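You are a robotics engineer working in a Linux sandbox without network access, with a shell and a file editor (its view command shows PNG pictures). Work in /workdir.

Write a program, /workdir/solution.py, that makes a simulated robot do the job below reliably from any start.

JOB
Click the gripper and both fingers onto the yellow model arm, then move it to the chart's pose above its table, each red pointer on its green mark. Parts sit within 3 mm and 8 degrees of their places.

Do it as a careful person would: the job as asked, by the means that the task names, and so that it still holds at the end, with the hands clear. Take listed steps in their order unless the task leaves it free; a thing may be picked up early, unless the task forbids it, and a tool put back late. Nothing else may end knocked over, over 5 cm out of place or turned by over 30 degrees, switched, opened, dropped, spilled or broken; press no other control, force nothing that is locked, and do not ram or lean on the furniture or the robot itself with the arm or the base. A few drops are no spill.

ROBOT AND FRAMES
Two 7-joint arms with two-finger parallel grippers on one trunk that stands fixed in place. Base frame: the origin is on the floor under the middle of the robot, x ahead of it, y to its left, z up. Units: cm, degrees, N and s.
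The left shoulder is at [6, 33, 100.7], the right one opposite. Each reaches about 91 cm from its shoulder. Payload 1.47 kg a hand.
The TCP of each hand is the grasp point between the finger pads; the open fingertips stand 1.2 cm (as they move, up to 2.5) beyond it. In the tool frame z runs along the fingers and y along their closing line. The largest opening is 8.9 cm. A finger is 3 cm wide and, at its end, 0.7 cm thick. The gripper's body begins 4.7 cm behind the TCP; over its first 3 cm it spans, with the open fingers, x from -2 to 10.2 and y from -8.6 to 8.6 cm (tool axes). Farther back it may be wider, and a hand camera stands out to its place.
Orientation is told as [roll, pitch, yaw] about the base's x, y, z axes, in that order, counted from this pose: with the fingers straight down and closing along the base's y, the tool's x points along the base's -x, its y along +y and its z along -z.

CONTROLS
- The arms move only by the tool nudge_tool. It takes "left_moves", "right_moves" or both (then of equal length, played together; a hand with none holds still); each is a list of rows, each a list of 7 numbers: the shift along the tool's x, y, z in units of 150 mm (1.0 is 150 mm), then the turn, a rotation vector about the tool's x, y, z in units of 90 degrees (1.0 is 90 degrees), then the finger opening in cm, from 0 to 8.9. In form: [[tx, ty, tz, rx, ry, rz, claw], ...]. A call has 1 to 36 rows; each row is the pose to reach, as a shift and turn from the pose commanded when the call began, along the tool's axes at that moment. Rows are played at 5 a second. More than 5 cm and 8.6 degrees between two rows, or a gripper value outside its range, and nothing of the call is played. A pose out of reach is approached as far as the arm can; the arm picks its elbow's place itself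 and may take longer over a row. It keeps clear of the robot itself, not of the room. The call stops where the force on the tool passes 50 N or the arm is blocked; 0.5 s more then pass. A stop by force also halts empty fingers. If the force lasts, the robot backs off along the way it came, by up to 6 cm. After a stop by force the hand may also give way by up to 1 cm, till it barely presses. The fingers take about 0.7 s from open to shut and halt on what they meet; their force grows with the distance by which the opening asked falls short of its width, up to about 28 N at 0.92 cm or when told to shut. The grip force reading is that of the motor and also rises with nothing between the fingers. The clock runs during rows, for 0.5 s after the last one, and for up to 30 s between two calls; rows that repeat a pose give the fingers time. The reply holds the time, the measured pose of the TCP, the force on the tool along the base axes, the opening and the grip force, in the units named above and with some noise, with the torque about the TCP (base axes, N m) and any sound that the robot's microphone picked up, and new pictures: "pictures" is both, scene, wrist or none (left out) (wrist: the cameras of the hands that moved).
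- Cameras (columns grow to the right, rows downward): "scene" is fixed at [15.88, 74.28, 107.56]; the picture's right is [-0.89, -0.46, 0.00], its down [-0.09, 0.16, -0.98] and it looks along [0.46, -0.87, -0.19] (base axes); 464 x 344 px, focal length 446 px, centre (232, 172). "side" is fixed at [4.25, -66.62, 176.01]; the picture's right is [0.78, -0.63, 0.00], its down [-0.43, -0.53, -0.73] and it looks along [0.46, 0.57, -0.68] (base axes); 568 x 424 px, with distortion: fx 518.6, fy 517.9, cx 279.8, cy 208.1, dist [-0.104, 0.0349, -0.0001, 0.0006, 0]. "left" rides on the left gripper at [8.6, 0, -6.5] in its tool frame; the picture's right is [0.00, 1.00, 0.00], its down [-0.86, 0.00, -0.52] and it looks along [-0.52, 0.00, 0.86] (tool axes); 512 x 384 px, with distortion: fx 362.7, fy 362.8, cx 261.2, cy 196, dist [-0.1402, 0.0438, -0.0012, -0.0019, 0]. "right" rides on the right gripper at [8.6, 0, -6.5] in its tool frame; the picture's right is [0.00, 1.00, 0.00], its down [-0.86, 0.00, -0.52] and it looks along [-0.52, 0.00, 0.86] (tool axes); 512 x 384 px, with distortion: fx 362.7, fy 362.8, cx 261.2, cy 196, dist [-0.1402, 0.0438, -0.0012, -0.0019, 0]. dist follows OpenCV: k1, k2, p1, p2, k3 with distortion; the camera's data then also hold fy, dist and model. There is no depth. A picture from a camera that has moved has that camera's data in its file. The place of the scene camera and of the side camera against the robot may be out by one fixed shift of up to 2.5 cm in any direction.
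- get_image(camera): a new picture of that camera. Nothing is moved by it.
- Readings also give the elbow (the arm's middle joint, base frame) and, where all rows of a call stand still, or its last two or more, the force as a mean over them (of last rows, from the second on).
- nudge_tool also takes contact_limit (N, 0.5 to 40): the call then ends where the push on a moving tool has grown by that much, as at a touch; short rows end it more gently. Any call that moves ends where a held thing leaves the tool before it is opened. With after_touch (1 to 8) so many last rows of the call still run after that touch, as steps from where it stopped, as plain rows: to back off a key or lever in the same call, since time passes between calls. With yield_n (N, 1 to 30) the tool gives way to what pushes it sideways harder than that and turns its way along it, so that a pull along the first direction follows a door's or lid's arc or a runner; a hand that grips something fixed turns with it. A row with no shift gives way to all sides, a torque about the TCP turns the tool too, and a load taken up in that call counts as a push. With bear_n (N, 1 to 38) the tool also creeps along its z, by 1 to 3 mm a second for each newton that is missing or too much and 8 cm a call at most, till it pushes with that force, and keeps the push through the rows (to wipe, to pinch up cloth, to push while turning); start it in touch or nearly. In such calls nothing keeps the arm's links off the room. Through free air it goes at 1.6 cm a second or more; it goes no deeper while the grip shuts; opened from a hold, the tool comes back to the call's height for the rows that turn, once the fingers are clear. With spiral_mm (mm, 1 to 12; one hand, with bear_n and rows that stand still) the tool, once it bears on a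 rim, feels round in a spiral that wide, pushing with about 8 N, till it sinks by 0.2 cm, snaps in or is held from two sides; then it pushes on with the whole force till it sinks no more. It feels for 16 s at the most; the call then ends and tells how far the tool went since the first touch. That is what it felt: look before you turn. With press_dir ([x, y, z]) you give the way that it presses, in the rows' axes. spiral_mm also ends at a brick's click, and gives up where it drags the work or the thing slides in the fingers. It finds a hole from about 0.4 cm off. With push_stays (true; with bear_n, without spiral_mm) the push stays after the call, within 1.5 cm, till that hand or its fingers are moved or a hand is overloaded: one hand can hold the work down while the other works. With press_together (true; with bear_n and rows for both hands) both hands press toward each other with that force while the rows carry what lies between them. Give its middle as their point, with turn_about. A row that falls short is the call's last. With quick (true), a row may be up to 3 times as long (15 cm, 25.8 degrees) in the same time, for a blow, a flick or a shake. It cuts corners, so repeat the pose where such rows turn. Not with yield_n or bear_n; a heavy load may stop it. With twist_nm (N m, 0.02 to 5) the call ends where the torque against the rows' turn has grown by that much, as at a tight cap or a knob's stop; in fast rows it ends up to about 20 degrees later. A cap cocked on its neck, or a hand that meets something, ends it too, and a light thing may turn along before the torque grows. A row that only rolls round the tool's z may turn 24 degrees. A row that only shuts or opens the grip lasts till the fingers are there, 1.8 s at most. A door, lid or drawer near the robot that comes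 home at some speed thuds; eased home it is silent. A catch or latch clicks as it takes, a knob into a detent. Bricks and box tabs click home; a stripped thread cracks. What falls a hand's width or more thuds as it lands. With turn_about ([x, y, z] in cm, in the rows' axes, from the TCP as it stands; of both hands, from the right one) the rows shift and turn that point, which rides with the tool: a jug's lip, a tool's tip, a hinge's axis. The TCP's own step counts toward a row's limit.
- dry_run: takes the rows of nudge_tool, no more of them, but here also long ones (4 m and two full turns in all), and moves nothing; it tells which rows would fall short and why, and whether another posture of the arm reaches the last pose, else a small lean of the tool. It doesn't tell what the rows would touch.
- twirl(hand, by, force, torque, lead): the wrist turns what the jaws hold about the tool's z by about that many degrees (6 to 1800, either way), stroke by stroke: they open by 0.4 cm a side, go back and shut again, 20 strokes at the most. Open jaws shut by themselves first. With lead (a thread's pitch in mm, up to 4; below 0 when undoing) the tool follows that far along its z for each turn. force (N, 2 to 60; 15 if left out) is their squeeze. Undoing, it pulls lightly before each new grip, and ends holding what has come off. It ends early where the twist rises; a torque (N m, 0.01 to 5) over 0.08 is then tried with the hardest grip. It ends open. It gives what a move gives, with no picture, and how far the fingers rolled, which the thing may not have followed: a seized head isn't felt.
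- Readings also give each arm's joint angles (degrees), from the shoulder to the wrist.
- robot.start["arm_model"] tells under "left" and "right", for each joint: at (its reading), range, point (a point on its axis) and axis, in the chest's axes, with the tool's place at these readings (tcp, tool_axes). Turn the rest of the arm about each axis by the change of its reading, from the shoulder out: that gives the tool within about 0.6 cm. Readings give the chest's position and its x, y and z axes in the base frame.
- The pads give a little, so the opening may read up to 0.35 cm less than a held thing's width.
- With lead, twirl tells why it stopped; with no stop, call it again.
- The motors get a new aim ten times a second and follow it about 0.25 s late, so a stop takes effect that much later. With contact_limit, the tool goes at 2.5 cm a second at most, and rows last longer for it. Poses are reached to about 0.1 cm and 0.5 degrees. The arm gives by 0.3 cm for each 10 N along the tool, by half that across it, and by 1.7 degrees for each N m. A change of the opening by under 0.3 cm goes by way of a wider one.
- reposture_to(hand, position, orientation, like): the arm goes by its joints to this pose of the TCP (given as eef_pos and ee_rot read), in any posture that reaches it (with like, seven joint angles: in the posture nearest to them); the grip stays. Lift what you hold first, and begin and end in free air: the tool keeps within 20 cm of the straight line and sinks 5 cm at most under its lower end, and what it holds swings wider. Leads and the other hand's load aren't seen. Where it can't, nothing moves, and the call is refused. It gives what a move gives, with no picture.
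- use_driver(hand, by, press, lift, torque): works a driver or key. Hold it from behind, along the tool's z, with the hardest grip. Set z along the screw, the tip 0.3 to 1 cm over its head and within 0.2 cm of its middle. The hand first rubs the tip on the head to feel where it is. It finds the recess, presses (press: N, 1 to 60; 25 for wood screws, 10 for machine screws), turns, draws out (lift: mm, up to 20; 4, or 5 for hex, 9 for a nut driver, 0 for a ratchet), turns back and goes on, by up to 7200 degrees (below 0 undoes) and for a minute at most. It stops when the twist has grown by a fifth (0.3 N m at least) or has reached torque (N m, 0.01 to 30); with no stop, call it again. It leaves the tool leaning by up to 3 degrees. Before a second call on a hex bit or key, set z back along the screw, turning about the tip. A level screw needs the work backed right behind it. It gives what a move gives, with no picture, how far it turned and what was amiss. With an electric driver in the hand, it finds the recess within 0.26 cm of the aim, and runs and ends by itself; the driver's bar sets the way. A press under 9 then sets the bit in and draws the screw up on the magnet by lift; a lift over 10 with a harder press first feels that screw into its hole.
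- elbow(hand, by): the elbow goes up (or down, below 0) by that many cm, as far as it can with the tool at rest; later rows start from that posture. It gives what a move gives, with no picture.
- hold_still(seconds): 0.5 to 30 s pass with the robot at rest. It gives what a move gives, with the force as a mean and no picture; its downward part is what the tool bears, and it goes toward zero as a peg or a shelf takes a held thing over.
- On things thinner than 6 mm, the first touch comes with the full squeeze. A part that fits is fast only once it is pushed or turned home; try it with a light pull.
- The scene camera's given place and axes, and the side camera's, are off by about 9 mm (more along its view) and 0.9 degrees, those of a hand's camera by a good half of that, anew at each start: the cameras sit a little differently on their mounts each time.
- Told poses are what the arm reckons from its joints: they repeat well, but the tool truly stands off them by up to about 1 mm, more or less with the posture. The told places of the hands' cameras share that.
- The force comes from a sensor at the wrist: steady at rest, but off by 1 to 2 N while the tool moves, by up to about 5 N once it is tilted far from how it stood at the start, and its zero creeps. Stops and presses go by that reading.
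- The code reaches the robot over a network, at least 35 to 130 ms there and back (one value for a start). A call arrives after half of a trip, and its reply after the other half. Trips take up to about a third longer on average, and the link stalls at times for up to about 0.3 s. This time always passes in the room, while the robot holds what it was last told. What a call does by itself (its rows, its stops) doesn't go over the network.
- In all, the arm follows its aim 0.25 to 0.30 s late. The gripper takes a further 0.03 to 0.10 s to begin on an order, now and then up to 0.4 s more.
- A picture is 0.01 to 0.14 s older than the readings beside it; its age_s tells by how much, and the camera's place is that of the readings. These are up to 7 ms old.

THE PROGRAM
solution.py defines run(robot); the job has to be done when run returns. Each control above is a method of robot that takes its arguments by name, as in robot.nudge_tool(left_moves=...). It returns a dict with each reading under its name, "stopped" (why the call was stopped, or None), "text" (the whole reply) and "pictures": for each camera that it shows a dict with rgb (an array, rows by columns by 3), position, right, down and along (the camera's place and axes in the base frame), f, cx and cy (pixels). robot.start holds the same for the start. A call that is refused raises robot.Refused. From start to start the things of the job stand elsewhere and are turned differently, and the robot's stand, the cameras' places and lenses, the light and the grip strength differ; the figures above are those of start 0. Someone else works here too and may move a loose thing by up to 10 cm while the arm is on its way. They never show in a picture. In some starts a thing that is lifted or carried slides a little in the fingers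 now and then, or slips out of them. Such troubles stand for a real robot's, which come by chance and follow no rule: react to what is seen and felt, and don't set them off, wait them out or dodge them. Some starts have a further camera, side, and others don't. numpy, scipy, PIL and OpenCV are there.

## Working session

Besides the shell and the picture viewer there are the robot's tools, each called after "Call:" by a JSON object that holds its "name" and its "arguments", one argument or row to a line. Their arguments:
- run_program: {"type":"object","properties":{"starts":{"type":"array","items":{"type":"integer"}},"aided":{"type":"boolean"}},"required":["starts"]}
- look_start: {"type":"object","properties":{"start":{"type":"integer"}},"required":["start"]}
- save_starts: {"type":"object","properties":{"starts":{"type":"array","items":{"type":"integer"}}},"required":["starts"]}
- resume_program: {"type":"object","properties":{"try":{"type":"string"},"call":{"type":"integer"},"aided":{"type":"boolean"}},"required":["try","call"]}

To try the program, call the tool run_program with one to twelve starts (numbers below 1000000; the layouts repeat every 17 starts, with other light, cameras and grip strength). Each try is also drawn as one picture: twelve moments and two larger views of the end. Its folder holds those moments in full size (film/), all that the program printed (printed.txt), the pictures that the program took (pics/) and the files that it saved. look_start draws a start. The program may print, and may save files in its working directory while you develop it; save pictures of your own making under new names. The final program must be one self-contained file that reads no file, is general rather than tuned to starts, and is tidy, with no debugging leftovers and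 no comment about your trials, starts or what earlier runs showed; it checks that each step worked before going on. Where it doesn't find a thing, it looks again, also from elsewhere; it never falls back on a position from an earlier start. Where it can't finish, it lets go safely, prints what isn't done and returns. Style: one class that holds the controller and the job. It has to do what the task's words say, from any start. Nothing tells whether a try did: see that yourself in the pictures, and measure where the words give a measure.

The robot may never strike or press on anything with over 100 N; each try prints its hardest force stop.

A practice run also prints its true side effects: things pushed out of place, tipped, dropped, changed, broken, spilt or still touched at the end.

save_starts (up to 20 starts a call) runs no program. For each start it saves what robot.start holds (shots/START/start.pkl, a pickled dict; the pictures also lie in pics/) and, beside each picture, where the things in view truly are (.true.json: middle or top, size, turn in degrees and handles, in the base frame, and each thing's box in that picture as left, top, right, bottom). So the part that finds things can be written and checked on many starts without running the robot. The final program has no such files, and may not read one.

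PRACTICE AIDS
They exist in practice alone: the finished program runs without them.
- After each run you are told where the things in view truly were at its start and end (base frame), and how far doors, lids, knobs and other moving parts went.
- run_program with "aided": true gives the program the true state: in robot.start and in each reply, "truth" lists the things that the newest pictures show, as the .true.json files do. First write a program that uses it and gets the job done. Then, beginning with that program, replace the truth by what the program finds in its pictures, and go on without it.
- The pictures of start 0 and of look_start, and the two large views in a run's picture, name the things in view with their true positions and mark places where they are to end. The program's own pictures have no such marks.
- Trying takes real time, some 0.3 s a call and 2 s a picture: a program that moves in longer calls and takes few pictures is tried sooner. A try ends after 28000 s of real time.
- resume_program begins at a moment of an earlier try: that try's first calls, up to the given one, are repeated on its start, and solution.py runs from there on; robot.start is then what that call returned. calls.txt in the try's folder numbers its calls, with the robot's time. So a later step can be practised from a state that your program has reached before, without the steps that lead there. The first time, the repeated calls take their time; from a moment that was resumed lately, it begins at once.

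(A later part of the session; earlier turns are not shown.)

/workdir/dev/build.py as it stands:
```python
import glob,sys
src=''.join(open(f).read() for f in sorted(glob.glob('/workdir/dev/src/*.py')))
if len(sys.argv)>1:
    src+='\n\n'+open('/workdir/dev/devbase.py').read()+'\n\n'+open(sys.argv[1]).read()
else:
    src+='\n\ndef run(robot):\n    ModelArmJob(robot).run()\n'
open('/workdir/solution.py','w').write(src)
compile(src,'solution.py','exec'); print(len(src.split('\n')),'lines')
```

```bash
cd /workdir/dev; cat src/d_edge.py src/g_find.py; grep -n -B3 -A8 "REFUSED" ../runs/031_start5/log.txt | cut -c1-200 | head -50
```

```text
# ---------------------------------------------------------------------------- fitting solids to pictures

def find_edges(view, pixels, normals, reach):
    """How far along its normal each pixel's best edge lies, and how clear that edge is (0 to 1)."""
    steps = np.arange(-reach - 1, reach + 1.01, 0.5)
    lines = pixels[:, None] + normals[:, None] * steps[:, None]
    along = normals[:, None, ::-1] * [-1, 1]
    profile = sum(sample(view.rgb, lines + side * along, cv2.INTER_CUBIC) for side in (-1.4, 0, 1.4)) / 3
    slope = np.linalg.norm(profile[:, 2:] - profile[:, :-2], axis=2)
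    clarity = 1 - np.exp(-(slope[:, 1:-1] / (4 + 0.09 * profile[:, 2:-2].mean(2))) ** 2 / 2)
    clarity *= (slope[:, 1:-1] >= slope[:, :-2]) & (slope[:, 1:-1] > slope[:, 2:])
    best = np.argmax(clarity * slope[:, 1:-1] ** 0.3 * np.exp(-(steps[2:-2] / reach) ** 2), axis=1)
    rows = np.arange(len(pixels))
    before, at, after = (slope[rows, best + k] for k in range(3))
    between = np.clip((before - after) / (2 * (before - 2 * at + after) - 1e-6), -0.5, 0.5)
    return steps[best + 2] + 0.5 * between, clarity[rows, best]


def shown_contours(view, solids, others):
    """The solids' edge points that the view shows: their solid's number, place in it, pixel and normal."""
    eye = view.pose[:3, 3]
    far = min(np.linalg.norm(s.pose[:3, 3] - eye) for s in solids)
    spacing = 0.1 * 2 ** np.round(np.log2(max(1.0, far / 12, max(s.half.max() for s in solids) / 2)))
    parts = [contours([s], eye, spacing) for s in solids]
    owners = np.concatenate([np.full(len(points), k) for k, (points, _) in enumerate(parts)])
    local = np.concatenate([apply(inv(s.pose), points) / s.half for s, (points, _) in zip(solids, parts)])
    points, directions = (np.concatenate(column) for column in zip(*parts))
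    pixels = project(view, points)
    along = project(view, points + 0.02 * directions) - pixels
    keep = in_picture(view, pixels, 4) & (np.linalg.norm(along, axis=1) > 0.004 * view.focal[0] / far)
    keep[keep] = ~hidden(eye, points[keep], solids + others + own_fingers(view), 0.1)
    return owners[keep], local[keep], pixels[keep], unit(along[keep])[:, ::-1] * [-1, 1]


def fit_edges(views, model, spread, others=(), reaches=(6, 4, 2.5, 1.5, 1.5)):
    """Fits the values of a model, which gives solids for them, to the edges in the views.

    The values start from zero and are expected within their spread. Gives them with each view's share of found edges.
    """
    values, spread = np.zeros(len(spread)), np.asarray(spread, float)
    for reach in reaches:
        trials = [model(values + 0.01 * nudge) for nudge in np.r_[[0 * spread], np.eye(len(spread))]]
        maps = np.array([[s.pose[:3] * [*s.half, 1] for s in solids] for solids in trials])
        slopes, offsets, weights, shares = [np.zeros((0, len(spread)))], [[]], [[]], []
        for view in views:
            owners, local, pixels, normals = shown_contours(view, trials[0], list(others))
            if len(owners) < 8:
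                shares.append(np.nan)
                continue
            offset, clarity = find_edges(view, pixels, normals, reach)
            moved = np.einsum("tnij,nj->tni", maps[1:, owners], np.c_[local, np.ones(len(local))])
            slopes.append(((project(view, moved) - pixels) * normals).sum(2).T / 0.01)
            offsets.append(offset)
            weights.append(clarity * min(1.0, 150 / len(owners)))
            shares.append(np.mean(clarity * np.exp(-(offset / 1.2) ** 2)))
        slopes, offsets, weights = np.concatenate(slopes), np.concatenate(offsets), np.concatenate(weights)
        step = 0 * values
        for _ in range(5):
            trust = weights / (1 + ((offsets - slopes @ step) / (0.4 * reach)) ** 2) ** 2
            step = np.linalg.solve((slopes.T * trust) @ slopes + np.diag(spread ** -2.0),
                                   (slopes.T * trust) @ offsets - values / spread ** 2)
        values = values + step
    return values, np.array(shares)


# ---------------------------------------------------------------------------- finding loose things

SEARCH_CELL = 0.14
FAINT_FIND, CLEAR_FIND = 0.85, 1.15


def edge_field(views, grid):
    """The mean direction of the edges that the views show on a level grid, as doubled angles."""
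    total, count = np.zeros(grid.shape[:2], np.complex64), np.zeros(grid.shape[:2], np.float32)
    size = grid.shape[1::-1]
    coarse = cv2.resize(grid, (size[0] // 6, size[1] // 6))
    for view in views:
        pixels = cv2.resize(project(view, coarse).astype(np.float32), size)
        valid = in_picture(view, pixels, 3) & (sample(view.covered, pixels, cv2.INTER_NEAREST) == 0)
        image = blur(sample(view.log, pixels), 0.6)
        along_x, along_y = (cv2.Sobel(image, cv2.CV_32F, *order, scale=0.25) for order in ((0, 1), (1, 0)))
        doubled = (along_x ** 2 - along_y ** 2).sum(2) + 2j * (along_x * along_y).sum(2)
        total += valid * doubled / (abs(doubled) + 0.03)
        count += valid
    return total / (count + 0.7)


def rectangles(field, size, turns):
    """For each cell, how well a rectangle of that size fits there at best, and at which of the turns."""
    reach = int(np.hypot(*size) / 2 / SEARCH_CELL) + 3
    rim, normals = rounded_rectangle(size[0] / 2, size[1] / 2, 0.0, 0.05)
    weights = normals[:, :2] ** 2 / (normals[:, :2] ** 2).sum(0) @ [0.5, -0.5]
    scores = []
    for yaw in turns:
        kernel = np.zeros((2 * reach + 1,) * 2, np.float32)
        np.add.at(kernel, tuple((apply(turn(Z, yaw), rim)[:, :2] / SEARCH_CELL).round().astype(int).T + reach), weights)
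        scores.append(cv2.filter2D((field * np.complex64(np.exp(-2j * np.radians(yaw)))).real, -1, kernel))
    return np.max(scores, 0), np.asarray(turns)[np.argmax(scores, 0)]


def guesses(views, kind, rest, low, high, level):
    """Likely poses of a thing that rests that way on a level between two corners, each with its merit."""
    pose = resting(kind, rest)
    size = 2 * np.abs(pose[:3, :3]) @ kind.solids[0].half
    grid = plan_grid(low - size.max(), high + size.max(), SEARCH_CELL, level + middle(kind, pose)[2] + size[2] / 2)
    turns = np.arange(0, 90 if abs(size[0] - size[1]) < 0.2 else 180, 15 if size[:2].max() < 3 else 6)
    score, yaw = rectangles(edge_field(views, grid), size[:2], turns)
    peaks = (score == cv2.dilate(score, np.ones((13, 13), np.uint8))) & (score > 0.2)
    peaks &= ((grid[..., :2] >= low) & (grid[..., :2] <= high)).all(2)
    return [(merit, shift(x, y, level) @ turn(Z, angle) @ pose)
            for merit, (x, y, _), angle in zip(score[peaks], grid[peaks], yaw[peaks])]


def mean_share(shares):
    seen = shares[np.isfinite(shares)]
    return seen.mean() if len(seen) else np.nan


def refine(views, kind, pose, others, spread=(0.4, 0.4, 0.07, 10), reaches=(3, 2, 1.5)):
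    """Slides and turns a resting thing till it fits the views; gives its pose and the share of its edges found."""
    centre = shift(*middle(kind, pose))

    def moved(v):
        return centre @ shift(*v[:3]) @ turn(Z, v[3]) @ inv(centre) @ pose

    values, shares = fit_edges(views, lambda v: drawn(kind, moved(v)), spread, others, reaches)
    return moved(values), mean_share(shares)


def colours_at(views, points, others):
    """The log colour at each point in each view; not a number where the view doesn't show it."""
    colours = np.full((len(views), len(points), 3), np.nan)
    for view, row in zip(views, colours):
        pixels = project(view, points)
        seen = in_picture(view, pixels) & ~hidden(view.pose[:3, 3], points, others + own_fingers(view), 0.12)
        row[seen] = sample(view.log, pixels[None])[0][seen]
    return colours


def stands_out(views, kind, pose, others):
    """Whether the thing has the colour of its kind, compared with the ground round it."""
    inside = apply(pose @ kind.solids[0].pose, (np.indices((3, 3, 3)).reshape(3, -1).T - 1) * kind.solids[0].half * 0.6)
    ground = middle(kind, pose) + outline(cylinder(np.eye(4), kind.solids[0].half.max() + 2.5, 1), 1.0)[0]
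    ground[:, 2] = lowest(drawn(kind, pose))
    own, near = (colours_at(views, points, solids).reshape(-1, 3)
                 for points, solids in ((inside, others), (ground, others + placed(pose, kind.solids))))
    if min(np.isfinite(own).sum(), np.isfinite(near).sum()) < 30:
        return False
    own, near = np.nanmedian(own, axis=0), np.nanmedian(near, axis=0)
    return (own.mean() < near.mean() - 0.35) == (kind is GRIPPER)


def openings_seen(views, pose, others):
    """How clearly the views show the gripper's two holes and its socket where that pose puts them."""
    solids, total = others + placed(pose, GRIPPER.solids), 0.0
    for seat, (across, along) in [(seat, (0.7, 0.7)) for seat in FINGER_SEATS] + [(np.eye(4), (0.9, 1.3))]:
        spots = np.array([[1, 0, 0], [-1, 0, 0], [0, 1, 0], [0, -1, 0]]) * [across, along, 0]
        shade = colours_at(views, apply(pose @ seat, np.r_[0.2 * spots, spots]), solids).mean(2)
        shade = shade[np.isfinite(shade).all(1)]
        dips = np.abs(np.median(shade[:, 4:], axis=1) - np.median(shade[:, :4], axis=1))
        total += np.clip(dips - 0.1, -0.1, 0.2).sum() / (len(dips) + 1)
    return total


def peg_seen(views, pose, others):
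    """How much a lying finger's peg, where that pose puts it, differs in colour from what is on both sides of it."""
    across = np.array([-0.6, -0.5, -0.2, -0.1, 0, 0.1, 0.2, 0.5, 0.6])[:, None] * unit(np.cross(Z, pose[:3, 2]))
    points = apply(pose, [(0, 0, -depth) for depth in (0.35, 0.5, 0.65)])[:, None] + across
    rows = colours_at(views, points.reshape(-1, 3), others + placed(pose, FINGER.solids[:1])).reshape(-1, len(across), 3)
    contrasts = [np.linalg.norm(rows[:, 2:-2] - side.mean(1, keepdims=True), axis=2).mean(1) for side in (rows[:, :2], rows[:, -2:])]
    return np.nan_to_num(mean_share(np.minimum(*contrasts)), nan=0.2)


def settle(views, kind, pose, others):
    """Of the poses that fill the same box as this one, the one that the views bear out best, with its share."""
    centre = shift(*middle(kind, pose))
    lying = kind is FINGER and abs(pose[2, 2]) < 0.5
    yaws = (0, 180) if lying else (0, 30, 60) if kind is FINGER else (0,)
    fits = [refine(views, kind, centre @ turn(Z, yaw) @ inv(centre) @ pose, others) for yaw in yaws]
    pose, share = max(fits, key=lambda fit: peg_seen(views, fit[0], others) if lying else np.nan_to_num(fit[1]))
    if kind is GRIPPER:
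        body = kind.solids[0].pose
        rolled = [pose @ body @ turn(Y, roll) @ inv(body) for roll in range(0, 360, 90)]
        pose, share = refine(views, kind, max(rolled, key=lambda option: openings_seen(views, option, others)), others)
    return pose, share


def green_marks(views, kit, joints, others):
    """For each joint, the turn that brings its pointer onto the green mark; not a number where none is seen."""
    angles, turns = np.arange(-180, 180, 2.0), []
    for link, centre, axis, pointer in DIALS:
        ring = centre + Rotation.from_rotvec(np.radians(angles)[:, None] * axis).apply(pointer)
        colours = colours_at(views, apply(link_frames(kit, joints)[link], ring), others)
        green = colours[..., 1] - colours[..., ::2].max(2) > 0.18
        share = green.sum(0) / (np.isfinite(colours[..., 0]).sum(0) + 0.5)
        peak = angles[np.argmax(sum(np.roll(share, k) for k in range(-4, 5)))]
        offsets = (angles - peak + 180) % 360 - 180
        share = share * (abs(offsets) < 22)
        turns.append(peak + offsets @ share / share.sum() if share.sum() > 1.5 else np.nan)
    return np.array(turns)
16-parts_seen [95-95 v19 cpu 0] ([True, True, False], array([0.8 , 0.75, 0.18]))
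17-seat [84-95 v19 cpu 1] [True, True, False]
18-pick [95-109 v21 cpu 1] (True, 'left', 'total 5.2 lean 0 open 3.4', array([0.58]), 1.21)
19:   [112 reposture_to] REFUSED it found no way there; nothing moved
20:   [113 reposture_to] REFUSED it found no way there; nothing moved
21:   [117 reposture_to] REFUSED it found no way there; nothing moved
22:   [120 reposture_to] REFUSED it found no way there; nothing moved
23-measure_grip [125-125 v22 cpu 1] (array([0.26]), array([-0.05, -0.01, -0.06]), 'err [ 0.08  0.04 -0.09] tilt 0/1')
24-measure_seat [125-125 v22 cpu 0] (2, (array([ 0.01,  0.  , -0.08, -0.  , -7.74]), array([0.8])))
25-   [127 nudge_tool] ['heard: snap']
26-parts_seen [131-131 v23 cpu 0] ([True, True, True], array([0.77, 0.72, 0.65]))
27-seat [109-131 v23 cpu 2] [True, True, True]
28-   [137 nudge_tool] ['heard: click, click, click']
29-turn_joints [131-139 v23 cpu 1] (True, 4, array([ 29.45, -60.14, 119.71, -59.86,  90.  ]), [30.0, -60.0, 119.9, -60.1, 90.1])
30-   [147 nudge_tool] ['heard: click, click, click, click']
```

```bash
cd /workdir/dev; python3 build.py; cp ../solution.py ../tmp/clean_032.py; tail -5 ../solution.py; grep -n -E "open\(|pickle|truth|print\(" ../solution.py; python3 -m pyflakes ../solution.py 2>&1 | head; awk '{ if (length($0)>m) m=length($0) } END {print m}' ../solution.py
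```

```text
1829 lines
        return all(self.seated) and np.abs(self.goal - self.joints).max() <= 4 and not (np.abs(turns) > 12).any()


def run(robot):
    ModelArmJob(robot).run()
988:            print("Stopped:", trouble)
992:        print("Not done: " + "; ".join(missing) if missing else "Done: parts mounted, all pointers on their marks.")
1021:            print("The hands are not parked:", trouble)
python3.13: No module named pyflakes
138
```

Call:
{"name": "run_program", "arguments": {
  "starts": [72,73,74,75,76,77,78,79,80,81,82,83]
}}

```text
start 72: the program ran to its end; ended at 271 s after 169 calls; force stops 0; side effects: none; picture: runs/032_start72/film.png
truly, at the start (base frame, cm): model gripper middle [51.7, -20.6, 75.2], turned 115.0 degrees; model finger middle [39.9, 4.7, 76.9], turned -179.0 degrees; model finger middle [49.9, 20.1, 75.9], turned 55.0 degrees; model arm flange middle [45.5, 9.7, 98.5], turned to 0.0 degrees (shut -30.0, open 150.0); model forearm middle [44.1, 15.6, 92.2], turned to 120.0 degrees (shut 0.0, open 120.0); model arm wrist middle [45.5, 9.7, 96.2], turned to -60.0 degrees (shut -90.0, open 120.0); model arm boom middle [43.1, 13.9, 86.3], turned to -60.0 degrees (shut -60.0, open 60.0); model arm turret middle [46.8, 10.4, 81.9], turned to 30.0 degrees (shut -120.0, open 120.0); model arm chart middle [69.8, -17.1, 87.3], turned -87.0 degrees; parts block middle [37.7, 25.0, 74.9], turned -90.0 degrees; black hose plug middle [37.2, 46.3, 74.7], turned -7.0 degrees
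truly, at the end (base frame, cm): model gripper middle [36.6, -4.9, 89.1], turned 150.0 degrees; model finger middle [37.7, -5.5, 86.7], turned 61.0 degrees; model finger middle [35.4, -4.2, 86.7], turned -30.0 degrees; yellow hose plug middle [33.6, 52.8, 74.7], turned -7.0 degrees; black hose plug middle [37.2, 46.3, 74.7], turned -7.0 degrees; green hose plug middle [40.8, 55.8, 74.7], turned -7.0 degrees
truly, parts that move: model arm flange turns from -30 (shut) to 150 (open) degrees: 0 at the start, 0 to 90 on the way, 90 at the end; model forearm turns from 0 (shut) to 120 (open) degrees: 120 at the start, 60.9 to 120 on the way, 60.9 at the end; model arm wrist turns from -90 (shut) to 120 (open) degrees: -60 at the start, -60.1 to 89.4 on the way, 89.4 at the end; model arm boom turns from -60 (shut) to 60 (open) degrees: -60 at the start, -60 to 29.8 on the way, 29.8 at the end; model arm turret turns from -120 (shut) to 120 (open) degrees: 30 at the start, -30 to 30.1 on the way, -30 at the end
Done: parts mounted, all pointers on their marks.

start 73: the program ran to its end; ended at 293 s after 204 calls; force stops 0; side effects: none; picture: runs/032_start73/film.png
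truly, at the start (base frame, cm): model gripper middle [42.8, -3.5, 75.2], turned -10.0 degrees; model finger middle [43.5, 2.6, 75.9], turned 106.0 degrees; model finger middle [45.3, 17.6, 75.9], turned 139.0 degrees; model forearm middle [59.1, 5.6, 92.2], turned to 120.0 degrees (shut 0.0, open 120.0); model arm flange middle [60.5, -0.3, 98.5], turned to 0.0 degrees (shut -30.0, open 150.0); model arm wrist middle [60.5, -0.3, 96.2], turned to -60.0 degrees (shut -90.0, open 120.0); model arm boom middle [58.1, 3.9, 86.3], turned to -60.0 degrees (shut -60.0, open 60.0); parts block middle [52.7, 15.0, 74.9], turned -90.0 degrees; red hose plug middle [41.4, 35.3, 74.7], turned -7.0 degrees; black hose plug middle [52.2, 36.3, 74.7], turned -7.0 degrees; model arm turret middle [61.8, 0.4, 81.9], turned to 30.0 degrees (shut -120.0, open 120.0); yellow hose plug middle [48.6, 42.8, 74.7], turned -7.0 degrees; blue hose plug middle [45.0, 46.8, 74.7], turned -7.0 degrees; green hose plug middle [55.8, 45.8, 74.7], turned -7.0 degrees
truly, at the end (base frame, cm): model gripper middle [51.6, -14.9, 89.3], turned 150.0 degrees; model finger middle [52.7, -15.5, 86.9], turned 60.0 degrees; model finger middle [50.4, -14.2, 86.9], turned -30.0 degrees; blue hose plug middle [45.0, 46.8, 74.7], turned -7.0 degrees
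truly, parts that move: model forearm turns from 0 (shut) to 120 (open) degrees: 120 at the start, 60 to 120 on the way, 60 at the end; model arm flange turns from -30 (shut) to 150 (open) degrees: 0 at the start, 0 to 90 on the way, 90 at the end; model arm wrist turns from -90 (shut) to 120 (open) degrees: -60 at the start, -60.3 to 90 on the way, 90 at the end; model arm boom turns from -60 (shut) to 60 (open) degrees: -60 at the start, -60 to 29.8 on the way, 29.8 at the end; model arm turret turns from -120 (shut) to 120 (open) degrees: 30 at the start, -29.9 to 30.1 on the way, -29.9 at the end
Done: parts mounted, all pointers on their marks.

start 74: the program ran to its end; ended at 217 s after 143 calls; force stops 0; side effects: none; picture: runs/032_start74/film.png
truly, at the start (base frame, cm): model gripper middle [35.5, 2.7, 75.2], turned -94.0 degrees; model finger middle [38.0, 9.2, 75.9], turned -27.0 degrees; model finger middle [56.0, -2.5, 76.9], turned 153.0 degrees; model forearm middle [54.1, 10.6, 92.2], turned to 120.0 degrees (shut 0.0, open 120.0); model arm flange middle [55.5, 4.7, 98.5], turned to 0.0 degrees (shut -30.0, open 150.0); model arm wrist middle [55.5, 4.7, 96.2], turned to -60.0 degrees (shut -90.0, open 120.0); model arm boom middle [53.1, 8.9, 86.3], turned to -60.0 degrees (shut -60.0, open 60.0); parts block middle [47.7, 20.0, 74.9], turned -90.0 degrees; model arm turret middle [56.8, 5.4, 81.9], turned to 30.0 degrees (shut -120.0, open 120.0); red hose plug middle [36.4, 40.3, 74.7], turned -7.0 degrees; black hose plug middle [47.2, 41.3, 74.7], turned -7.0 degrees; model arm chart middle [75.8, -20.8, 87.3], turned -104.0 degrees; yellow hose plug middle [43.6, 47.8, 74.7], turned -7.0 degrees; blue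 hose plug middle [40.0, 51.8, 74.7], turned -7.0 degrees; green hose plug middle [50.8, 50.8, 74.7], turned -7.0 degrees
truly, at the end (base frame, cm): model gripper middle [46.5, -9.9, 89.1], turned -30.0 degrees; model finger middle [45.4, -9.2, 86.7], turned -120.0 degrees; model finger middle [47.6, -10.5, 86.7], turned 149.0 degrees; blue hose plug middle [40.0, 51.8, 74.7], turned -7.0 degrees; red hose plug middle [36.4, 40.3, 74.7], turned -7.0 degrees
truly, parts that move: model forearm turns from 0 (shut) to 120 (open) degrees: 120 at the start, 60.8 to 120 on the way, 60.8 at the end; model arm flange turns from -30 (shut) to 150 (open) degrees: 0 at the start, -0.1 to 90 on the way, 90 at the end; model arm wrist turns from -90 (shut) to 120 (open) degrees: -60 at the start, -60 to 89.1 on the way, 89.1 at the end; model arm boom turns from -60 (shut) to 60 (open) degrees: -60 at the start, -60 to 29.9 on the way, 29.9 at the end; model arm turret turns from -120 (shut) to 120 (open) degrees: 30 at the start, -30.1 to 30.1 on the way, -30.1 at the end
Done: parts mounted, all pointers on their marks.

start 75: the program ran to its end; ended at 252 s after 166 calls; force stops 0; side effects: none; picture: runs/032_start75/film.png
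truly, at the start (base frame, cm): model gripper middle [36.4, -31.2, 75.2], turned 81.0 degrees; model finger middle [40.3, 4.9, 75.9], turned -71.0 degrees; model finger middle [37.9, -21.4, 75.9], turned -179.0 degrees; model forearm middle [54.1, 0.6, 92.2], turned to 120.0 degrees (shut 0.0, open 120.0); model arm flange middle [55.5, -5.3, 98.5], turned to 0.0 degrees (shut -30.0, open 150.0); model arm wrist middle [55.5, -5.3, 96.2], turned to -60.0 degrees (shut -90.0, open 120.0); model arm boom middle [53.1, -1.1, 86.3], turned to -60.0 degrees (shut -60.0, open 60.0); model arm turret middle [56.8, -4.6, 81.9], turned to 30.0 degrees (shut -120.0, open 120.0); parts block middle [47.7, 10.0, 74.9], turned -90.0 degrees; black hose plug middle [47.2, 31.3, 74.7], turned -7.0 degrees; red hose plug middle [36.4, 30.3, 74.7], turned -7.0 degrees; yellow hose plug middle [43.6, 37.8, 74.7], turned -7.0 degrees; model arm chart middle [80.5, -21.2, 87.3], turned -94.0 degrees
truly, at the end (base frame, cm): model gripper middle [46.6, -19.9, 89.1], turned 150.0 degrees; model finger middle [47.7, -20.5, 86.8], turned -30.0 degrees; model finger middle [45.5, -19.3, 86.8], turned 151.0 degrees; blue hose plug middle [40.0, 41.8, 74.7], turned -7.0 degrees; model arm wrist middle [46.6, -19.9, 93.1], turned to 89.6 degrees (shut -90.0, open 120.0)
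truly, parts that move: model forearm turns from 0 (shut) to 120 (open) degrees: 120 at the start, 60.4 to 120 on the way, 60.4 at the end; model arm flange turns from -30 (shut) to 150 (open) degrees: 0 at the start, 0 to 90 on the way, 90 at the end; model arm wrist turns from -90 (shut) to 120 (open) degrees: -60 at the start, -60.2 to 89.7 on the way, 89.6 at the end; model arm boom turns from -60 (shut) to 60 (open) degrees: -60 at the start, -60 to 30 on the way, 30 at the end; model arm turret turns from -120 (shut) to 120 (open) degrees: 30 at the start, -29.8 to 30 on the way, -29.8 at the end
Done: parts mounted, all pointers on their marks.

start 76: the program ran to its end; ended at 250 s after 167 calls; force stops 0; side effects: none; picture: runs/032_start76/film.png
truly, at the start (base frame, cm): model gripper middle [48.1, -24.6, 75.2], turned 83.0 degrees; model finger middle [56.1, 3.4, 76.9], turned 36.0 degrees; model finger middle [60.2, 7.4, 76.9], turned 8.0 degrees; model arm flange middle [65.5, 9.7, 98.5], turned to 0.0 degrees (shut -30.0, open 150.0); model forearm middle [64.1, 15.6, 92.2], turned to 120.0 degrees (shut 0.0, open 120.0); model arm wrist middle [65.5, 9.7, 96.2], turned to -60.0 degrees (shut -90.0, open 120.0); model arm boom middle [63.1, 13.9, 86.3], turned to -60.0 degrees (shut -60.0, open 60.0); model arm turret middle [66.8, 10.4, 81.9], turned to 30.0 degrees (shut -120.0, open 120.0); parts block middle [57.7, 25.0, 74.9], turned -90.0 degrees; red hose plug middle [46.4, 45.3, 74.7], turned -7.0 degrees; black hose plug middle [57.2, 46.3, 74.7], turned -7.0 degrees
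truly, at the end (base frame, cm): model gripper middle [56.6, -4.8, 88.9], turned 150.0 degrees; model finger middle [57.7, -5.4, 86.6], turned -120.0 degrees; model finger middle [55.4, -4.1, 86.6], turned -31.0 degrees
truly, parts that move: model arm flange turns from -30 (shut) to 150 (open) degrees: 0 at the start, -0.1 to 90 on the way, 90 at the end; model forearm turns from 0 (shut) to 120 (open) degrees: 120 at the start, 61.5 to 120 on the way, 61.5 at the end; model arm wrist turns from -90 (shut) to 120 (open) degrees: -60 at the start, -60.4 to 89.1 on the way, 89.1 at the end; model arm boom turns from -60 (shut) to 60 (open) degrees: -60 at the start, -60 to 29.9 on the way, 29.9 at the end; model arm turret turns from -120 (shut) to 120 (open) degrees: 30 at the start, -30 to 30 on the way, -30 at the end
Done: parts mounted, all pointers on their marks.

start 77: the program ran to its end; ended at 271 s after 165 calls; force stops 0; side effects: none; picture: runs/032_start77/film.png
truly, at the start (base frame, cm): model gripper middle [52.9, -41.4, 75.2], turned 10.0 degrees; model finger middle [47.5, 0.2, 75.9], turned -32.0 degrees; model finger middle [42.7, -18.1, 75.9], turned 21.0 degrees; model forearm middle [64.1, 0.6, 92.2], turned to 120.0 degrees (shut 0.0, open 120.0); model arm flange middle [65.5, -5.3, 98.5], turned to 0.0 degrees (shut -30.0, open 150.0); model arm boom middle [63.1, -1.1, 86.3], turned to -60.0 degrees (shut -60.0, open 60.0); model arm wrist middle [65.5, -5.3, 96.2], turned to -60.0 degrees (shut -90.0, open 120.0); parts block middle [57.7, 10.0, 74.9], turned -90.0 degrees; model arm turret middle [66.8, -4.6, 81.9], turned to 30.0 degrees (shut -120.0, open 120.0); red hose plug middle [46.4, 30.3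, 74.7], turned -7.0 degrees; black hose plug middle [57.2, 31.3, 74.7], turned -7.0 degrees; yellow hose plug middle [53.6, 37.8, 74.7], turned -7.0 degrees; blue hose plug middle [50.0, 41.8, 74.7], turned -7.0 degrees; green hose plug middle [60.8, 40.8, 74.7], turned -7.0 degrees
truly, at the end (base frame, cm): model gripper middle [56.6, -19.8, 89.2], turned 150.0 degrees; model finger middle [57.7, -20.5, 86.8], turned -30.0 degrees; model finger middle [55.5, -19.2, 86.8], turned -120.0 degrees
truly, parts that move: model forearm turns from 0 (shut) to 120 (open) degrees: 120 at the start, 60.6 to 120 on the way, 60.6 at the end; model arm flange turns from -30 (shut) to 150 (open) degrees: 0 at the start, -0.1 to 90.5 on the way, 90 at the end; model arm boom turns from -60 (shut) to 60 (open) degrees: -60 at the start, -60 to 29.7 on the way, 29.7 at the end; model arm wrist turns from -90 (shut) to 120 (open) degrees: -60 at the start, -60.8 to 89.5 on the way, 89.5 at the end; model arm turret turns from -120 (shut) to 120 (open) degrees: 30 at the start, -29.9 to 30 on the way, -29.9 at the end
Done: parts mounted, all pointers on their marks.

start 78: the program ran to its end; ended at 274 s after 169 calls; force stops 0; side effects: none; picture: runs/032_start78/film.png
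truly, at the start (base frame, cm): model gripper middle [67.0, -12.9, 75.2], turned -5.0 degrees; model finger middle [63.4, 18.4, 75.9], turned 60.0 degrees; model finger middle [52.3, 5.7, 76.9], turned 146.0 degrees; model arm flange middle [60.5, 9.7, 98.5], turned to 0.0 degrees (shut -30.0, open 150.0); model forearm middle [59.1, 15.6, 92.2], turned to 120.0 degrees (shut 0.0, open 120.0); model arm wrist middle [60.5, 9.7, 96.2], turned to -60.0 degrees (shut -90.0, open 120.0); model arm boom middle [58.1, 13.9, 86.3], turned to -60.0 degrees (shut -60.0, open 60.0); model arm turret middle [61.8, 10.4, 81.9], turned to 30.0 degrees (shut -120.0, open 120.0); parts block middle [52.7, 25.0, 74.9], turned -90.0 degrees; red hose plug middle [41.4, 45.3, 74.7], turned -7.0 degrees; black hose plug middle [52.2, 46.3, 74.7], turned -7.0 degrees
truly, at the end (base frame, cm): model gripper middle [51.5, -4.8, 89.2], turned -29.0 degrees; model finger middle [52.6, -5.5, 86.8], turned 151.0 degrees; model finger middle [50.4, -4.2, 86.8], turned 150.0 degrees; red hose plug middle [41.4, 45.3, 74.7], turned -7.0 degrees
truly, parts that move: model arm flange turns from -30 (shut) to 150 (open) degrees: 0 at the start, -0.1 to 90 on the way, 90 at the end; model forearm turns from 0 (shut) to 120 (open) degrees: 120 at the start, 60.7 to 120 on the way, 60.7 at the end; model arm wrist turns from -90 (shut) to 120 (open) degrees: -60 at the start, -60.2 to 89.2 on the way, 89.2 at the end; model arm boom turns from -60 (shut) to 60 (open) degrees: -60 at the start, -60 to 29.7 on the way, 29.7 at the end; model arm turret turns from -120 (shut) to 120 (open) degrees: 30 at the start, -30.2 to 30 on the way, -30.2 at the end
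Done: parts mounted, all pointers on their marks.

start 79: the program ran to its end; ended at 431 s after 287 calls; force stops 0; side effects: none; picture: runs/032_start79/film.png
truly, at the start (base frame, cm): model gripper middle [45.2, -36.0, 75.2], turned -58.0 degrees; model finger middle [48.2, -30.6, 75.9], turned -43.0 degrees; model finger middle [67.6, 2.4, 75.9], turned 100.0 degrees; model forearm middle [64.1, -4.4, 92.2], turned to 120.0 degrees (shut 0.0, open 120.0); model arm flange middle [65.5, -10.3, 98.5], turned to 0.0 degrees (shut -30.0, open 150.0); model arm wrist middle [65.5, -10.3, 96.2], turned to -60.0 degrees (shut -90.0, open 120.0); model arm boom middle [63.1, -6.1, 86.3], turned to -60.0 degrees (shut -60.0, open 60.0); model arm turret middle [66.8, -9.6, 81.9], turned to 30.0 degrees (shut -120.0, open 120.0); parts block middle [57.7, 5.0, 74.9], turned -90.0 degrees; red hose plug middle [46.4, 25.3, 74.7], turned -7.0 degrees; black hose plug middle [57.2, 26.3, 74.7], turned -7.0 degrees; yellow hose plug middle [53.6, 32.8, 74.7], turned -7.0 degrees; model arm chart middle [88.2, -24.0, 87.3], turned -90.0 degrees
truly, at the end (base frame, cm): model gripper middle [56.5, -24.9, 89.2], turned -28.0 degrees; model finger middle [55.4, -24.2, 86.8], turned -29.0 degrees; model finger middle [57.7, -25.5, 86.8], turned 151.0 degrees
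truly, parts that move: model forearm turns from 0 (shut) to 120 (open) degrees: 120 at the start, 60.2 to 120 on the way, 60.3 at the end; model arm flange turns from -30 (shut) to 150 (open) degrees: 0 at the start, -0.2 to 91.5 on the way, 90 at the end; model arm wrist turns from -90 (shut) to 120 (open) degrees: -60 at the start, -60.3 to 89.9 on the way, 89.9 at the end; model arm boom turns from -60 (shut) to 60 (open) degrees: -60 at the start, -60 to 30.1 on the way, 30.1 at the end; model arm turret turns from -120 (shut) to 120 (open) degrees: 30 at the start, -30 to 30 on the way, -30 at the end
Done: parts mounted, all pointers on their marks.

start 80: the program ran to its end; ended at 234 s after 151 calls; force stops 0; side effects: none; picture: runs/032_start80/film.png
truly, at the start (base frame, cm): model gripper middle [55.3, -30.7, 75.2], turned 48.0 degrees; model finger middle [63.8, 13.7, 75.9], turned 3.0 degrees; model finger middle [60.9, 7.6, 75.9], turned 59.0 degrees; model arm flange middle [55.5, -5.3, 98.5], turned to 0.0 degrees (shut -30.0, open 150.0); model arm wrist middle [55.5, -5.3, 96.2], turned to -60.0 degrees (shut -90.0, open 120.0); model forearm middle [54.1, 0.6, 92.2], turned to 120.0 degrees (shut 0.0, open 120.0); model arm boom middle [53.1, -1.1, 86.3], turned to -60.0 degrees (shut -60.0, open 60.0); model arm turret middle [56.8, -4.6, 81.9], turned to 30.0 degrees (shut -120.0, open 120.0); parts block middle [47.7, 10.0, 74.9], turned -90.0 degrees; red hose plug middle [36.4, 30.3, 74.7], turned -7.0 degrees; black hose plug middle [47.2, 31.3, 74.7], turned -7.0 degrees; model arm chart middle [75.6, -24.7, 87.3], turned -100.0 degrees; yellow hose plug middle [43.6, 37.8, 74.7], turned -7.0 degrees
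truly, at the end (base frame, cm): model gripper middle [46.6, -19.9, 89.2], turned 150.0 degrees; model finger middle [45.5, -19.3, 86.8], turned -120.0 degrees; model finger middle [47.7, -20.6, 86.8], turned 151.0 degrees; blue hose plug middle [40.0, 41.8, 74.7], turned -7.0 degrees; model arm wrist middle [46.6, -19.9, 93.1], turned to 89.9 degrees (shut -90.0, open 120.0)
truly, parts that move: model arm flange turns from -30 (shut) to 150 (open) degrees: 0 at the start, 0 to 90.1 on the way, 90 at the end; model arm wrist turns from -90 (shut) to 120 (open) degrees: -60 at the start, -60.2 to 89.9 on the way, 89.9 at the end; model forearm turns from 0 (shut) to 120 (open) degrees: 120 at the start, 60.1 to 120 on the way, 60.2 at the end; model arm boom turns from -60 (shut) to 60 (open) degrees: -60 at the start, -60 to 30.1 on the way, 30.1 at the end; model arm turret turns from -120 (shut) to 120 (open) degrees: 30 at the start, -29.7 to 30 on the way, -29.7 at the end
Done: parts mounted, all pointers on their marks.

start 81: the program ran to its end; ended at 237 s after 151 calls; force stops 0; side effects: none; picture: runs/032_start81/film.png
truly, at the start (base frame, cm): model gripper middle [54.6, -26.5, 75.2], turned -143.0 degrees; model finger middle [33.7, -9.5, 75.9], turned -166.0 degrees; model finger middle [51.2, -10.5, 76.9], turned -37.0 degrees; model arm flange middle [55.5, -0.3, 98.5], turned to 0.0 degrees (shut -30.0, open 150.0); model arm wrist middle [55.5, -0.3, 96.2], turned to -60.0 degrees (shut -90.0, open 120.0); model forearm middle [54.1, 5.6, 92.2], turned to 120.0 degrees (shut 0.0, open 120.0); model arm boom middle [53.1, 3.9, 86.3], turned to -60.0 degrees (shut -60.0, open 60.0); model arm turret middle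 [56.8, 0.4, 81.9], turned to 30.0 degrees (shut -120.0, open 120.0); parts block middle [47.7, 15.0, 74.9], turned -90.0 degrees; model arm chart middle [73.4, -31.9, 87.3], turned -100.0 degrees
truly, at the end (base frame, cm): model gripper middle [46.6, -14.9, 89.1], turned -30.0 degrees; model finger middle [45.4, -14.3, 86.8], turned -29.0 degrees; model finger middle [47.7, -15.6, 86.8], turned -30.0 degrees; blue hose plug middle [40.0, 46.8, 74.7], turned -7.0 degrees; red hose plug middle [36.4, 35.3, 74.7], turned -7.0 degrees; yellow hose plug middle [43.6, 42.8, 74.7], turned -7.0 degrees
truly, parts that move: model arm flange turns from -30 (shut) to 150 (open) degrees: 0 at the start, 0 to 90 on the way, 90 at the end; model arm wrist turns from -90 (shut) to 120 (open) degrees: -60 at the start, -60.2 to 89.4 on the way, 89.4 at the end; model forearm turns from 0 (shut) to 120 (open) degrees: 120 at the start, 60.4 to 120 on the way, 60.4 at the end; model arm boom turns from -60 (shut) to 60 (open) degrees: -60 at the start, -60 to 30 on the way, 30 at the end; model arm turret turns from -120 (shut) to 120 (open) degrees: 30 at the start, -29.8 to 30 on the way, -29.8 at the end
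Done: parts mounted, all pointers on their marks.

start 82: the program ran to its end; ended at 225 s after 148 calls; force stops 0; side effects: none; picture: runs/032_start82/film.png
truly, at the start (base frame, cm): model gripper middle [43.7, -32.7, 75.2], turned -49.0 degrees; model finger middle [36.1, -1.5, 75.9], turned 12.0 degrees; model finger middle [53.7, -10.2, 76.9], turned 116.0 degrees; model arm flange middle [55.5, -0.3, 98.5], turned to 0.0 degrees (shut -30.0, open 150.0); model arm wrist middle [55.5, -0.3, 96.2], turned to -60.0 degrees (shut -90.0, open 120.0); model forearm middle [54.1, 5.6, 92.2], turned to 120.0 degrees (shut 0.0, open 120.0); model arm boom middle [53.1, 3.9, 86.3], turned to -60.0 degrees (shut -60.0, open 60.0); model arm turret middle [56.8, 0.4, 81.9], turned to 30.0 degrees (shut -120.0, open 120.0); parts block middle [47.7, 15.0, 74.9], turned -90.0 degrees; model arm chart middle [74.5, -27.9, 87.3], turned -103.0 degrees; black hose plug middle [47.2, 36.3, 74.7], turned -7.0 degrees; red hose plug middle [36.4, 35.3, 74.7], turned -7.0 degrees
truly, at the end (base frame, cm): model gripper middle [46.5, -14.9, 89.2], turned -31.0 degrees; model finger middle [45.4, -14.2, 86.8], turned -121.0 degrees; model finger middle [47.7, -15.6, 86.8], turned 150.0 degrees; blue hose plug middle [40.0, 46.8, 74.7], turned -7.0 degrees; red hose plug middle [36.4, 35.3, 74.7], turned -7.0 degrees; yellow hose plug middle [43.6, 42.8, 74.7], turned -7.0 degrees
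truly, parts that move: model arm flange turns from -30 (shut) to 150 (open) degrees: 0 at the start, -0.1 to 90 on the way, 90 at the end; model arm wrist turns from -90 (shut) to 120 (open) degrees: -60 at the start, -60.4 to 89.8 on the way, 89.7 at the end; model forearm turns from 0 (shut) to 120 (open) degrees: 120 at the start, 60.1 to 120 on the way, 60.1 at the end; model arm boom turns from -60 (shut) to 60 (open) degrees: -60 at the start, -60 to 30 on the way, 30 at the end; model arm turret turns from -120 (shut) to 120 (open) degrees: 30 at the start, -29.9 to 30.1 on the way, -29.9 at the end
Done: parts mounted, all pointers on their marks.

start 83: the program ran to its end; ended at 247 s after 172 calls; force stops 0; side effects: none; picture: runs/032_start83/film.png
truly, at the start (base frame, cm): model gripper middle [40.0, -2.1, 75.2], turned -2.0 degrees; model finger middle [44.2, 5.7, 75.9], turned -49.0 degrees; model finger middle [54.9, 26.0, 75.9], turned -150.0 degrees; model forearm middle [59.1, 10.6, 92.2], turned to 120.0 degrees (shut 0.0, open 120.0); model arm flange middle [60.5, 4.7, 98.5], turned to 0.0 degrees (shut -30.0, open 150.0); model arm wrist middle [60.5, 4.7, 96.2], turned to -60.0 degrees (shut -90.0, open 120.0); model arm boom middle [58.1, 8.9, 86.3], turned to -60.0 degrees (shut -60.0, open 60.0); parts block middle [52.7, 20.0, 74.9], turned -90.0 degrees; model arm turret middle [61.8, 5.4, 81.9], turned to 30.0 degrees (shut -120.0, open 120.0); red hose plug middle [41.4, 40.3, 74.7], turned -7.0 degrees; black hose plug middle [52.2, 41.3, 74.7], turned -7.0 degrees; yellow hose plug middle [48.6, 47.8, 74.7], turned -7.0 degrees; blue hose plug middle [45.0, 51.8, 74.7], turned -7.0 degrees; green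 hose plug middle [55.8, 50.8, 74.7], turned -7.0 degrees
truly, at the end (base frame, cm): model gripper middle [51.6, -9.9, 88.9], turned 150.0 degrees; model finger middle [52.7, -10.5, 86.5], turned -120.0 degrees; model finger middle [50.5, -9.2, 86.5], turned 150.0 degrees; red hose plug middle [41.4, 40.3, 74.7], turned -7.0 degrees; blue hose plug middle [45.0, 51.8, 74.7], turned -7.0 degrees
truly, parts that move: model forearm turns from 0 (shut) to 120 (open) degrees: 120 at the start, 61.2 to 120 on the way, 61.2 at the end; model arm flange turns from -30 (shut) to 150 (open) degrees: 0 at the start, 0 to 90 on the way, 90 at the end; model arm wrist turns from -90 (shut) to 120 (open) degrees: -60 at the start, -60.3 to 89.2 on the way, 89.2 at the end; model arm boom turns from -60 (shut) to 60 (open) degrees: -60 at the start, -60 to 30.4 on the way, 30.4 at the end; model arm turret turns from -120 (shut) to 120 (open) degrees: 30 at the start, -29.8 to 30 on the way, -29.8 at the end
Done: parts mounted, all pointers on their marks.
```

```bash
cd /workdir; for s in 0 1 2 3 4 5 6 7 8 9 10 11; do grep -E "^inspect" runs/031_start$s/log.txt | cut -c1-170; done; cat runs/032_start79/calls.txt | awk 'NR>60' | cut -c1-90 | awk '{printf "%s | ", $0} END {print ""}' | cut -c1-3000
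```

```text
inspect [48-54 v11 cpu 1] (array([ 29.9 , -60.24, 120.1 , -60.11,   0.28]), [30.0, -60.0, 120.0, -60.0, 0.0], array([-60.  ,  89.  , -60.  , 150.  ,  89.54]))
inspect [173-183 v30 cpu 4] (array([-30.11,  29.96,  60.78,  89.08,  90.34]), [-30.0, 30.1, 60.4, 89.3, 90.0], array([-0.9,  0. ,  1. ,  1. , -0. ]))
inspect [48-59 v11 cpu 1] (array([ 30.3 , -60.07, 120.03, -60.15,   0.12]), [30.0, -60.0, 120.0, -60.0, 0.0], array([-60.  ,  91.43, -59.  , 150.  ,  88.23]))
inspect [163-178 v25 cpu 4] (array([-29.65,  30.  ,  60.71,  89.26,  90.83]), [-30.0, 30.0, 60.4, 89.7, 90.0], array([-0.9 , -0.57, -1.  , -0.48,  0.55]))
inspect [47-54 v11 cpu 1] (array([ 29.34, -60.35, 120.  , -59.92,  -0.44]), [30.0, -60.0, 120.0, -60.0, 0.0], array([-59.48,  86.  , -62.08, 149.6 ,  95.38]))
inspect [143-153 v25 cpu 5] (array([-29.95,  29.7 ,  60.99,  89.41,  88.26]), [-29.8, 30.3, 60.3, 89.5, 90.0], array([ 0.09, -3.  ,  1.57,  0.48,  1.15]))
inspect [49-57 v11 cpu 1] (array([ 30.41, -60.06, 119.9 , -59.19,   0.1 ]), [30.0, -60.0, 120.0, -60.0, 0.0], array([-61.  ,  90.8 , -59.83, 148.7 ,  90.29]))
inspect [143-159 v25 cpu 6] (array([-29.53,  29.47,  60.12,  90.05,  91.14]), [-30.1, 29.5, 59.9, 90.5, 90.0], array([-0.  , -2.61, -2.  , -2.  ,  0.14]))
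inspect [50-57 v12 cpu 1] (array([ 30.18, -59.99, 119.98, -60.02,   0.03]), [30.0, -60.0, 120.0, -60.0, 0.0], array([-59.48,  89.  , -59.52, 149.52,  89.54]))
inspect [144-155 v26 cpu 4] (array([-30.19,  29.67,  61.31,  88.7 ,  90.82]), [-30.1, 30.0, 60.6, 89.3, 90.0], array([-0.9 , -0.43,  2.  ,  1.1 ,  0.  ]))
inspect [42-49 v11 cpu 1] (array([ 29.45, -60.14, 119.71, -59.86,   0.01]), [30.0, -60.0, 120.0, -60.0, 0.0], array([-59.  ,  86.48, -62.  , 150.  ,  89.54]))
inspect [150-161 v25 cpu 3] (array([-30.  ,  29.89,  60.6 ,  89.59,  89.21]), [-29.7, 30.1, 60.3, 89.6, 90.0], array([-1.43, -0.4 ,  1.39,  0.48,  1.07]))
inspect [38-44 v11 cpu 1] (array([ 29.44, -60.34, 119.9 , -59.69,   0.48]), [30.0, -60.0, 120.0, -60.0, 0.0], array([-59.48,  86.48, -62.56, 150.  ,  92.33]))
inspect [128-138 v25 cpu 3] (array([-30.11,  29.71,  61.21,  89.35,  90.12]), [-29.9, 30.1, 60.6, 89.4, 90.0], array([-0.29, -1.44,  1.44,  0.  ,  1.07]))
inspect [48-54 v11 cpu 1] (array([ 30.35, -60.26, 120.34, -60.26,   0.1 ]), [30.0, -60.0, 120.0, -60.0, 0.0], array([-60.  ,  92.  , -59.48, 150.  ,  87.19]))
inspect [149-159 v25 cpu 3] (array([-30.05,  30.06,  60.25,  89.22,  90.89]), [-30.0, 29.9, 60.3, 89.5, 90.0], array([-1.26,  2.  ,  0.48,  0.  ,  0.14]))
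inspect [52-58 v11 cpu 0] (array([ 29.9 , -60.16, 119.93, -60.03,   0.25]), [30.0, -60.0, 120.0, -60.0, 0.0], array([-59.  ,  89.52, -61.52, 149.52,  93.35]))
inspect [149-161 v25 cpu 5] (array([-30.4 ,  29.67,  60.88,  89.58,  89.89]), [-30.0, 30.0, 60.5, 89.5, 90.0], array([-0.29, -2.  ,  1.  , -0.08,  1.56]))
inspect [47-54 v11 cpu 2] (array([ 31.02, -59.94, 119.72, -59.76,  -0.19]), [30.0, -60.0, 120.0, -60.0, 0.0], array([-60.  ,  93.  , -58.  , 149.5 ,  83.37]))
inspect [148-158 v25 cpu 4] (array([-29.93,  30.13,  59.55,  89.9 ,  90.95]), [-29.9, 29.5, 60.2, 90.1, 90.0], array([-1.89,  5.  , -1.  , -1.  ,  1.  ]))
inspect [65-72 v12 cpu 0] (array([ 29.36, -60.38, 119.85, -59.56,   0.24]), [30.0, -60.0, 120.0, -60.0, 0.0], array([-60.  ,  85.  , -64.  , 149.48,  89.54]))
inspect [170-181 v26 cpu 4] (array([-30.14,  29.49,  61.73,  88.43,  90.35]), [-29.9, 30.1, 60.7, 89.0, 90.0], array([-0.48, -3.  ,  2.52,  0.52,  1.07]))
inspect [51-58 v11 cpu 1] (array([ 30.62, -60.31, 120.3 , -58.98,   0.55]), [30.0, -60.0, 120.0, -60.0, 0.0], array([-62.43,  91.  , -64.  , 153.22,  91.54]))
inspect [153-163 v25 cpu 7] (array([-29.66,  29.73,  60.25,  89.34,  91.5 ]), [-30.0, 29.8, 59.8, 90.0, 90.0], array([-2.48, -0.44,  0.43,  0.  ,  1.21]))
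61 84.6 s nudge_tool | 62 84.7 s get_image | 63 87.4 s reposture_to | 64 88.8 s nudge_tool | 65 89.5 s nudge_tool | 66 89.6 s get_image | 67 92.6 s nudge_tool | 68 93.4 s nudge_tool | 69 93.5 s get_image | 70 95.6 s nudge_tool | 71 97.7 s nudge_tool | 72 99.9 s nudge_tool | 73 101.7 s reposture_to | 74 103.3 s reposture_to | 75 104.9 s reposture_to | 76 107.0 s reposture_to | 77 108.9 s nudge_tool | 78 109.7 s nudge_tool | 79 111.8 s reposture_to | 80 113.9 s reposture_to | 81 115.3 s nudge_tool | 82 116.1 s nudge_tool | 83 116.1 s get_image | 84 118.0 s reposture_to | 85 119.6 s reposture_to | 86 120.5 s reposture_to | 87 121.3 s nudge_tool | 88 121.3 s get_image | 89 122.7 s reposture_to | 90 124.8 s reposture_to | 91 125.8 s reposture_to | 92 126.5 s nudge_tool | 93 126.6 s get_image | 94 128.9 s reposture_to | 95 130.4 s reposture_to | 96 131.2 s nudge_tool | 97 131.3 s get_image | 98 133.3 s reposture_to | 99 135.2 s reposture_to | 100 136.0 s nudge_tool | 101 136.1 s get_image | 102 139.2 s reposture_to | 103 140.7 s reposture_to | 104 142.1 s reposture_to | 105 143.6 s reposture_to | 106 144.4 s nudge_tool | 107 144.4 s get_image | 108 146.5 s reposture_to | 109 148.1 s nudge_tool | 110 148.1 s get_image | 111 150.2 s reposture_to | 112 152.2 s reposture_to | 113 154.3 s reposture_to | 114 156.3 s reposture_to | 115 157.1 s nudge_tool | 116 157.1 s get_image | 117 159.1 s reposture_to | 118 160.8 s reposture_to | 119 162.5 s reposture_to | 120 164.3 s reposture_to | 121 165.1 s nudge_tool | 122 165.1 s get_image | 123 166.6 s reposture_to | 124 167.4 s nudge_tool | 125 167.5 s get_image | 126 169.3 s reposture_to | 127 171.0 s reposture_to | 128 172.8 s reposture_to | 129 174.5 s reposture_to | 130 176.3 s reposture_to | 131 177.9 s nudge_tool | 132 178.0 s get_image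 | 133 180.0 s reposture_to | 134 182.2 s reposture_to | 135 182.9 s nudge_tool | 136 183.0 s get_image | 137 184.8 s reposture_to | 138 186.6 s reposture_to | 139 188.4 s reposture_to | 140 190.2 s reposture_to | 141 190.9 s nudge_tool | 142 191.0 s get_image | 143 192.9 s reposture_to | 144 194.5 s reposture_to | 145 195.3 s nudge_tool | 146 195.4 s get_image | 147 196.9 s reposture_to | 148 197.7 s nudge_tool | 149 197.7 s get_image | 150 202.3 s reposture_to | 151 203.8 s reposture_to | 152 205.2 s nudge_tool | 153 206.0 s nudge_tool | 154 206.1 s get_image | 155 209.3 s nudge_tool | 156 210.1 s nudge_tool | 157 210.1 s get_image | 158 212.0 s nudge_tool | 159 213.6 s nudge_tool | 160 215.8 s nudge_tool | 161 217.2 s reposture_to | 162 219.7 s reposture_to | 163 221.5 s reposture_to | 164 222.5 s reposture_to | 165 228.6 s nudge_tool | 166 230.2 s nudge_tool | 167 232.0 s nudge_tool | 168 234.0 s reposture_to | 169 236.1 s reposture_to | 170 237.4 s nudge_tool | 171 238.2 s nudge_tool | 172 238.3 s get_image | 173 240.2 s reposture_to | 174 241.0 s nudge_tool | 175 241.0 s get_image | 176 243.0 s reposture_to | 177 244.7 s reposture_to | 178 245.5 s nudge_tool | 179 245.5 s
```

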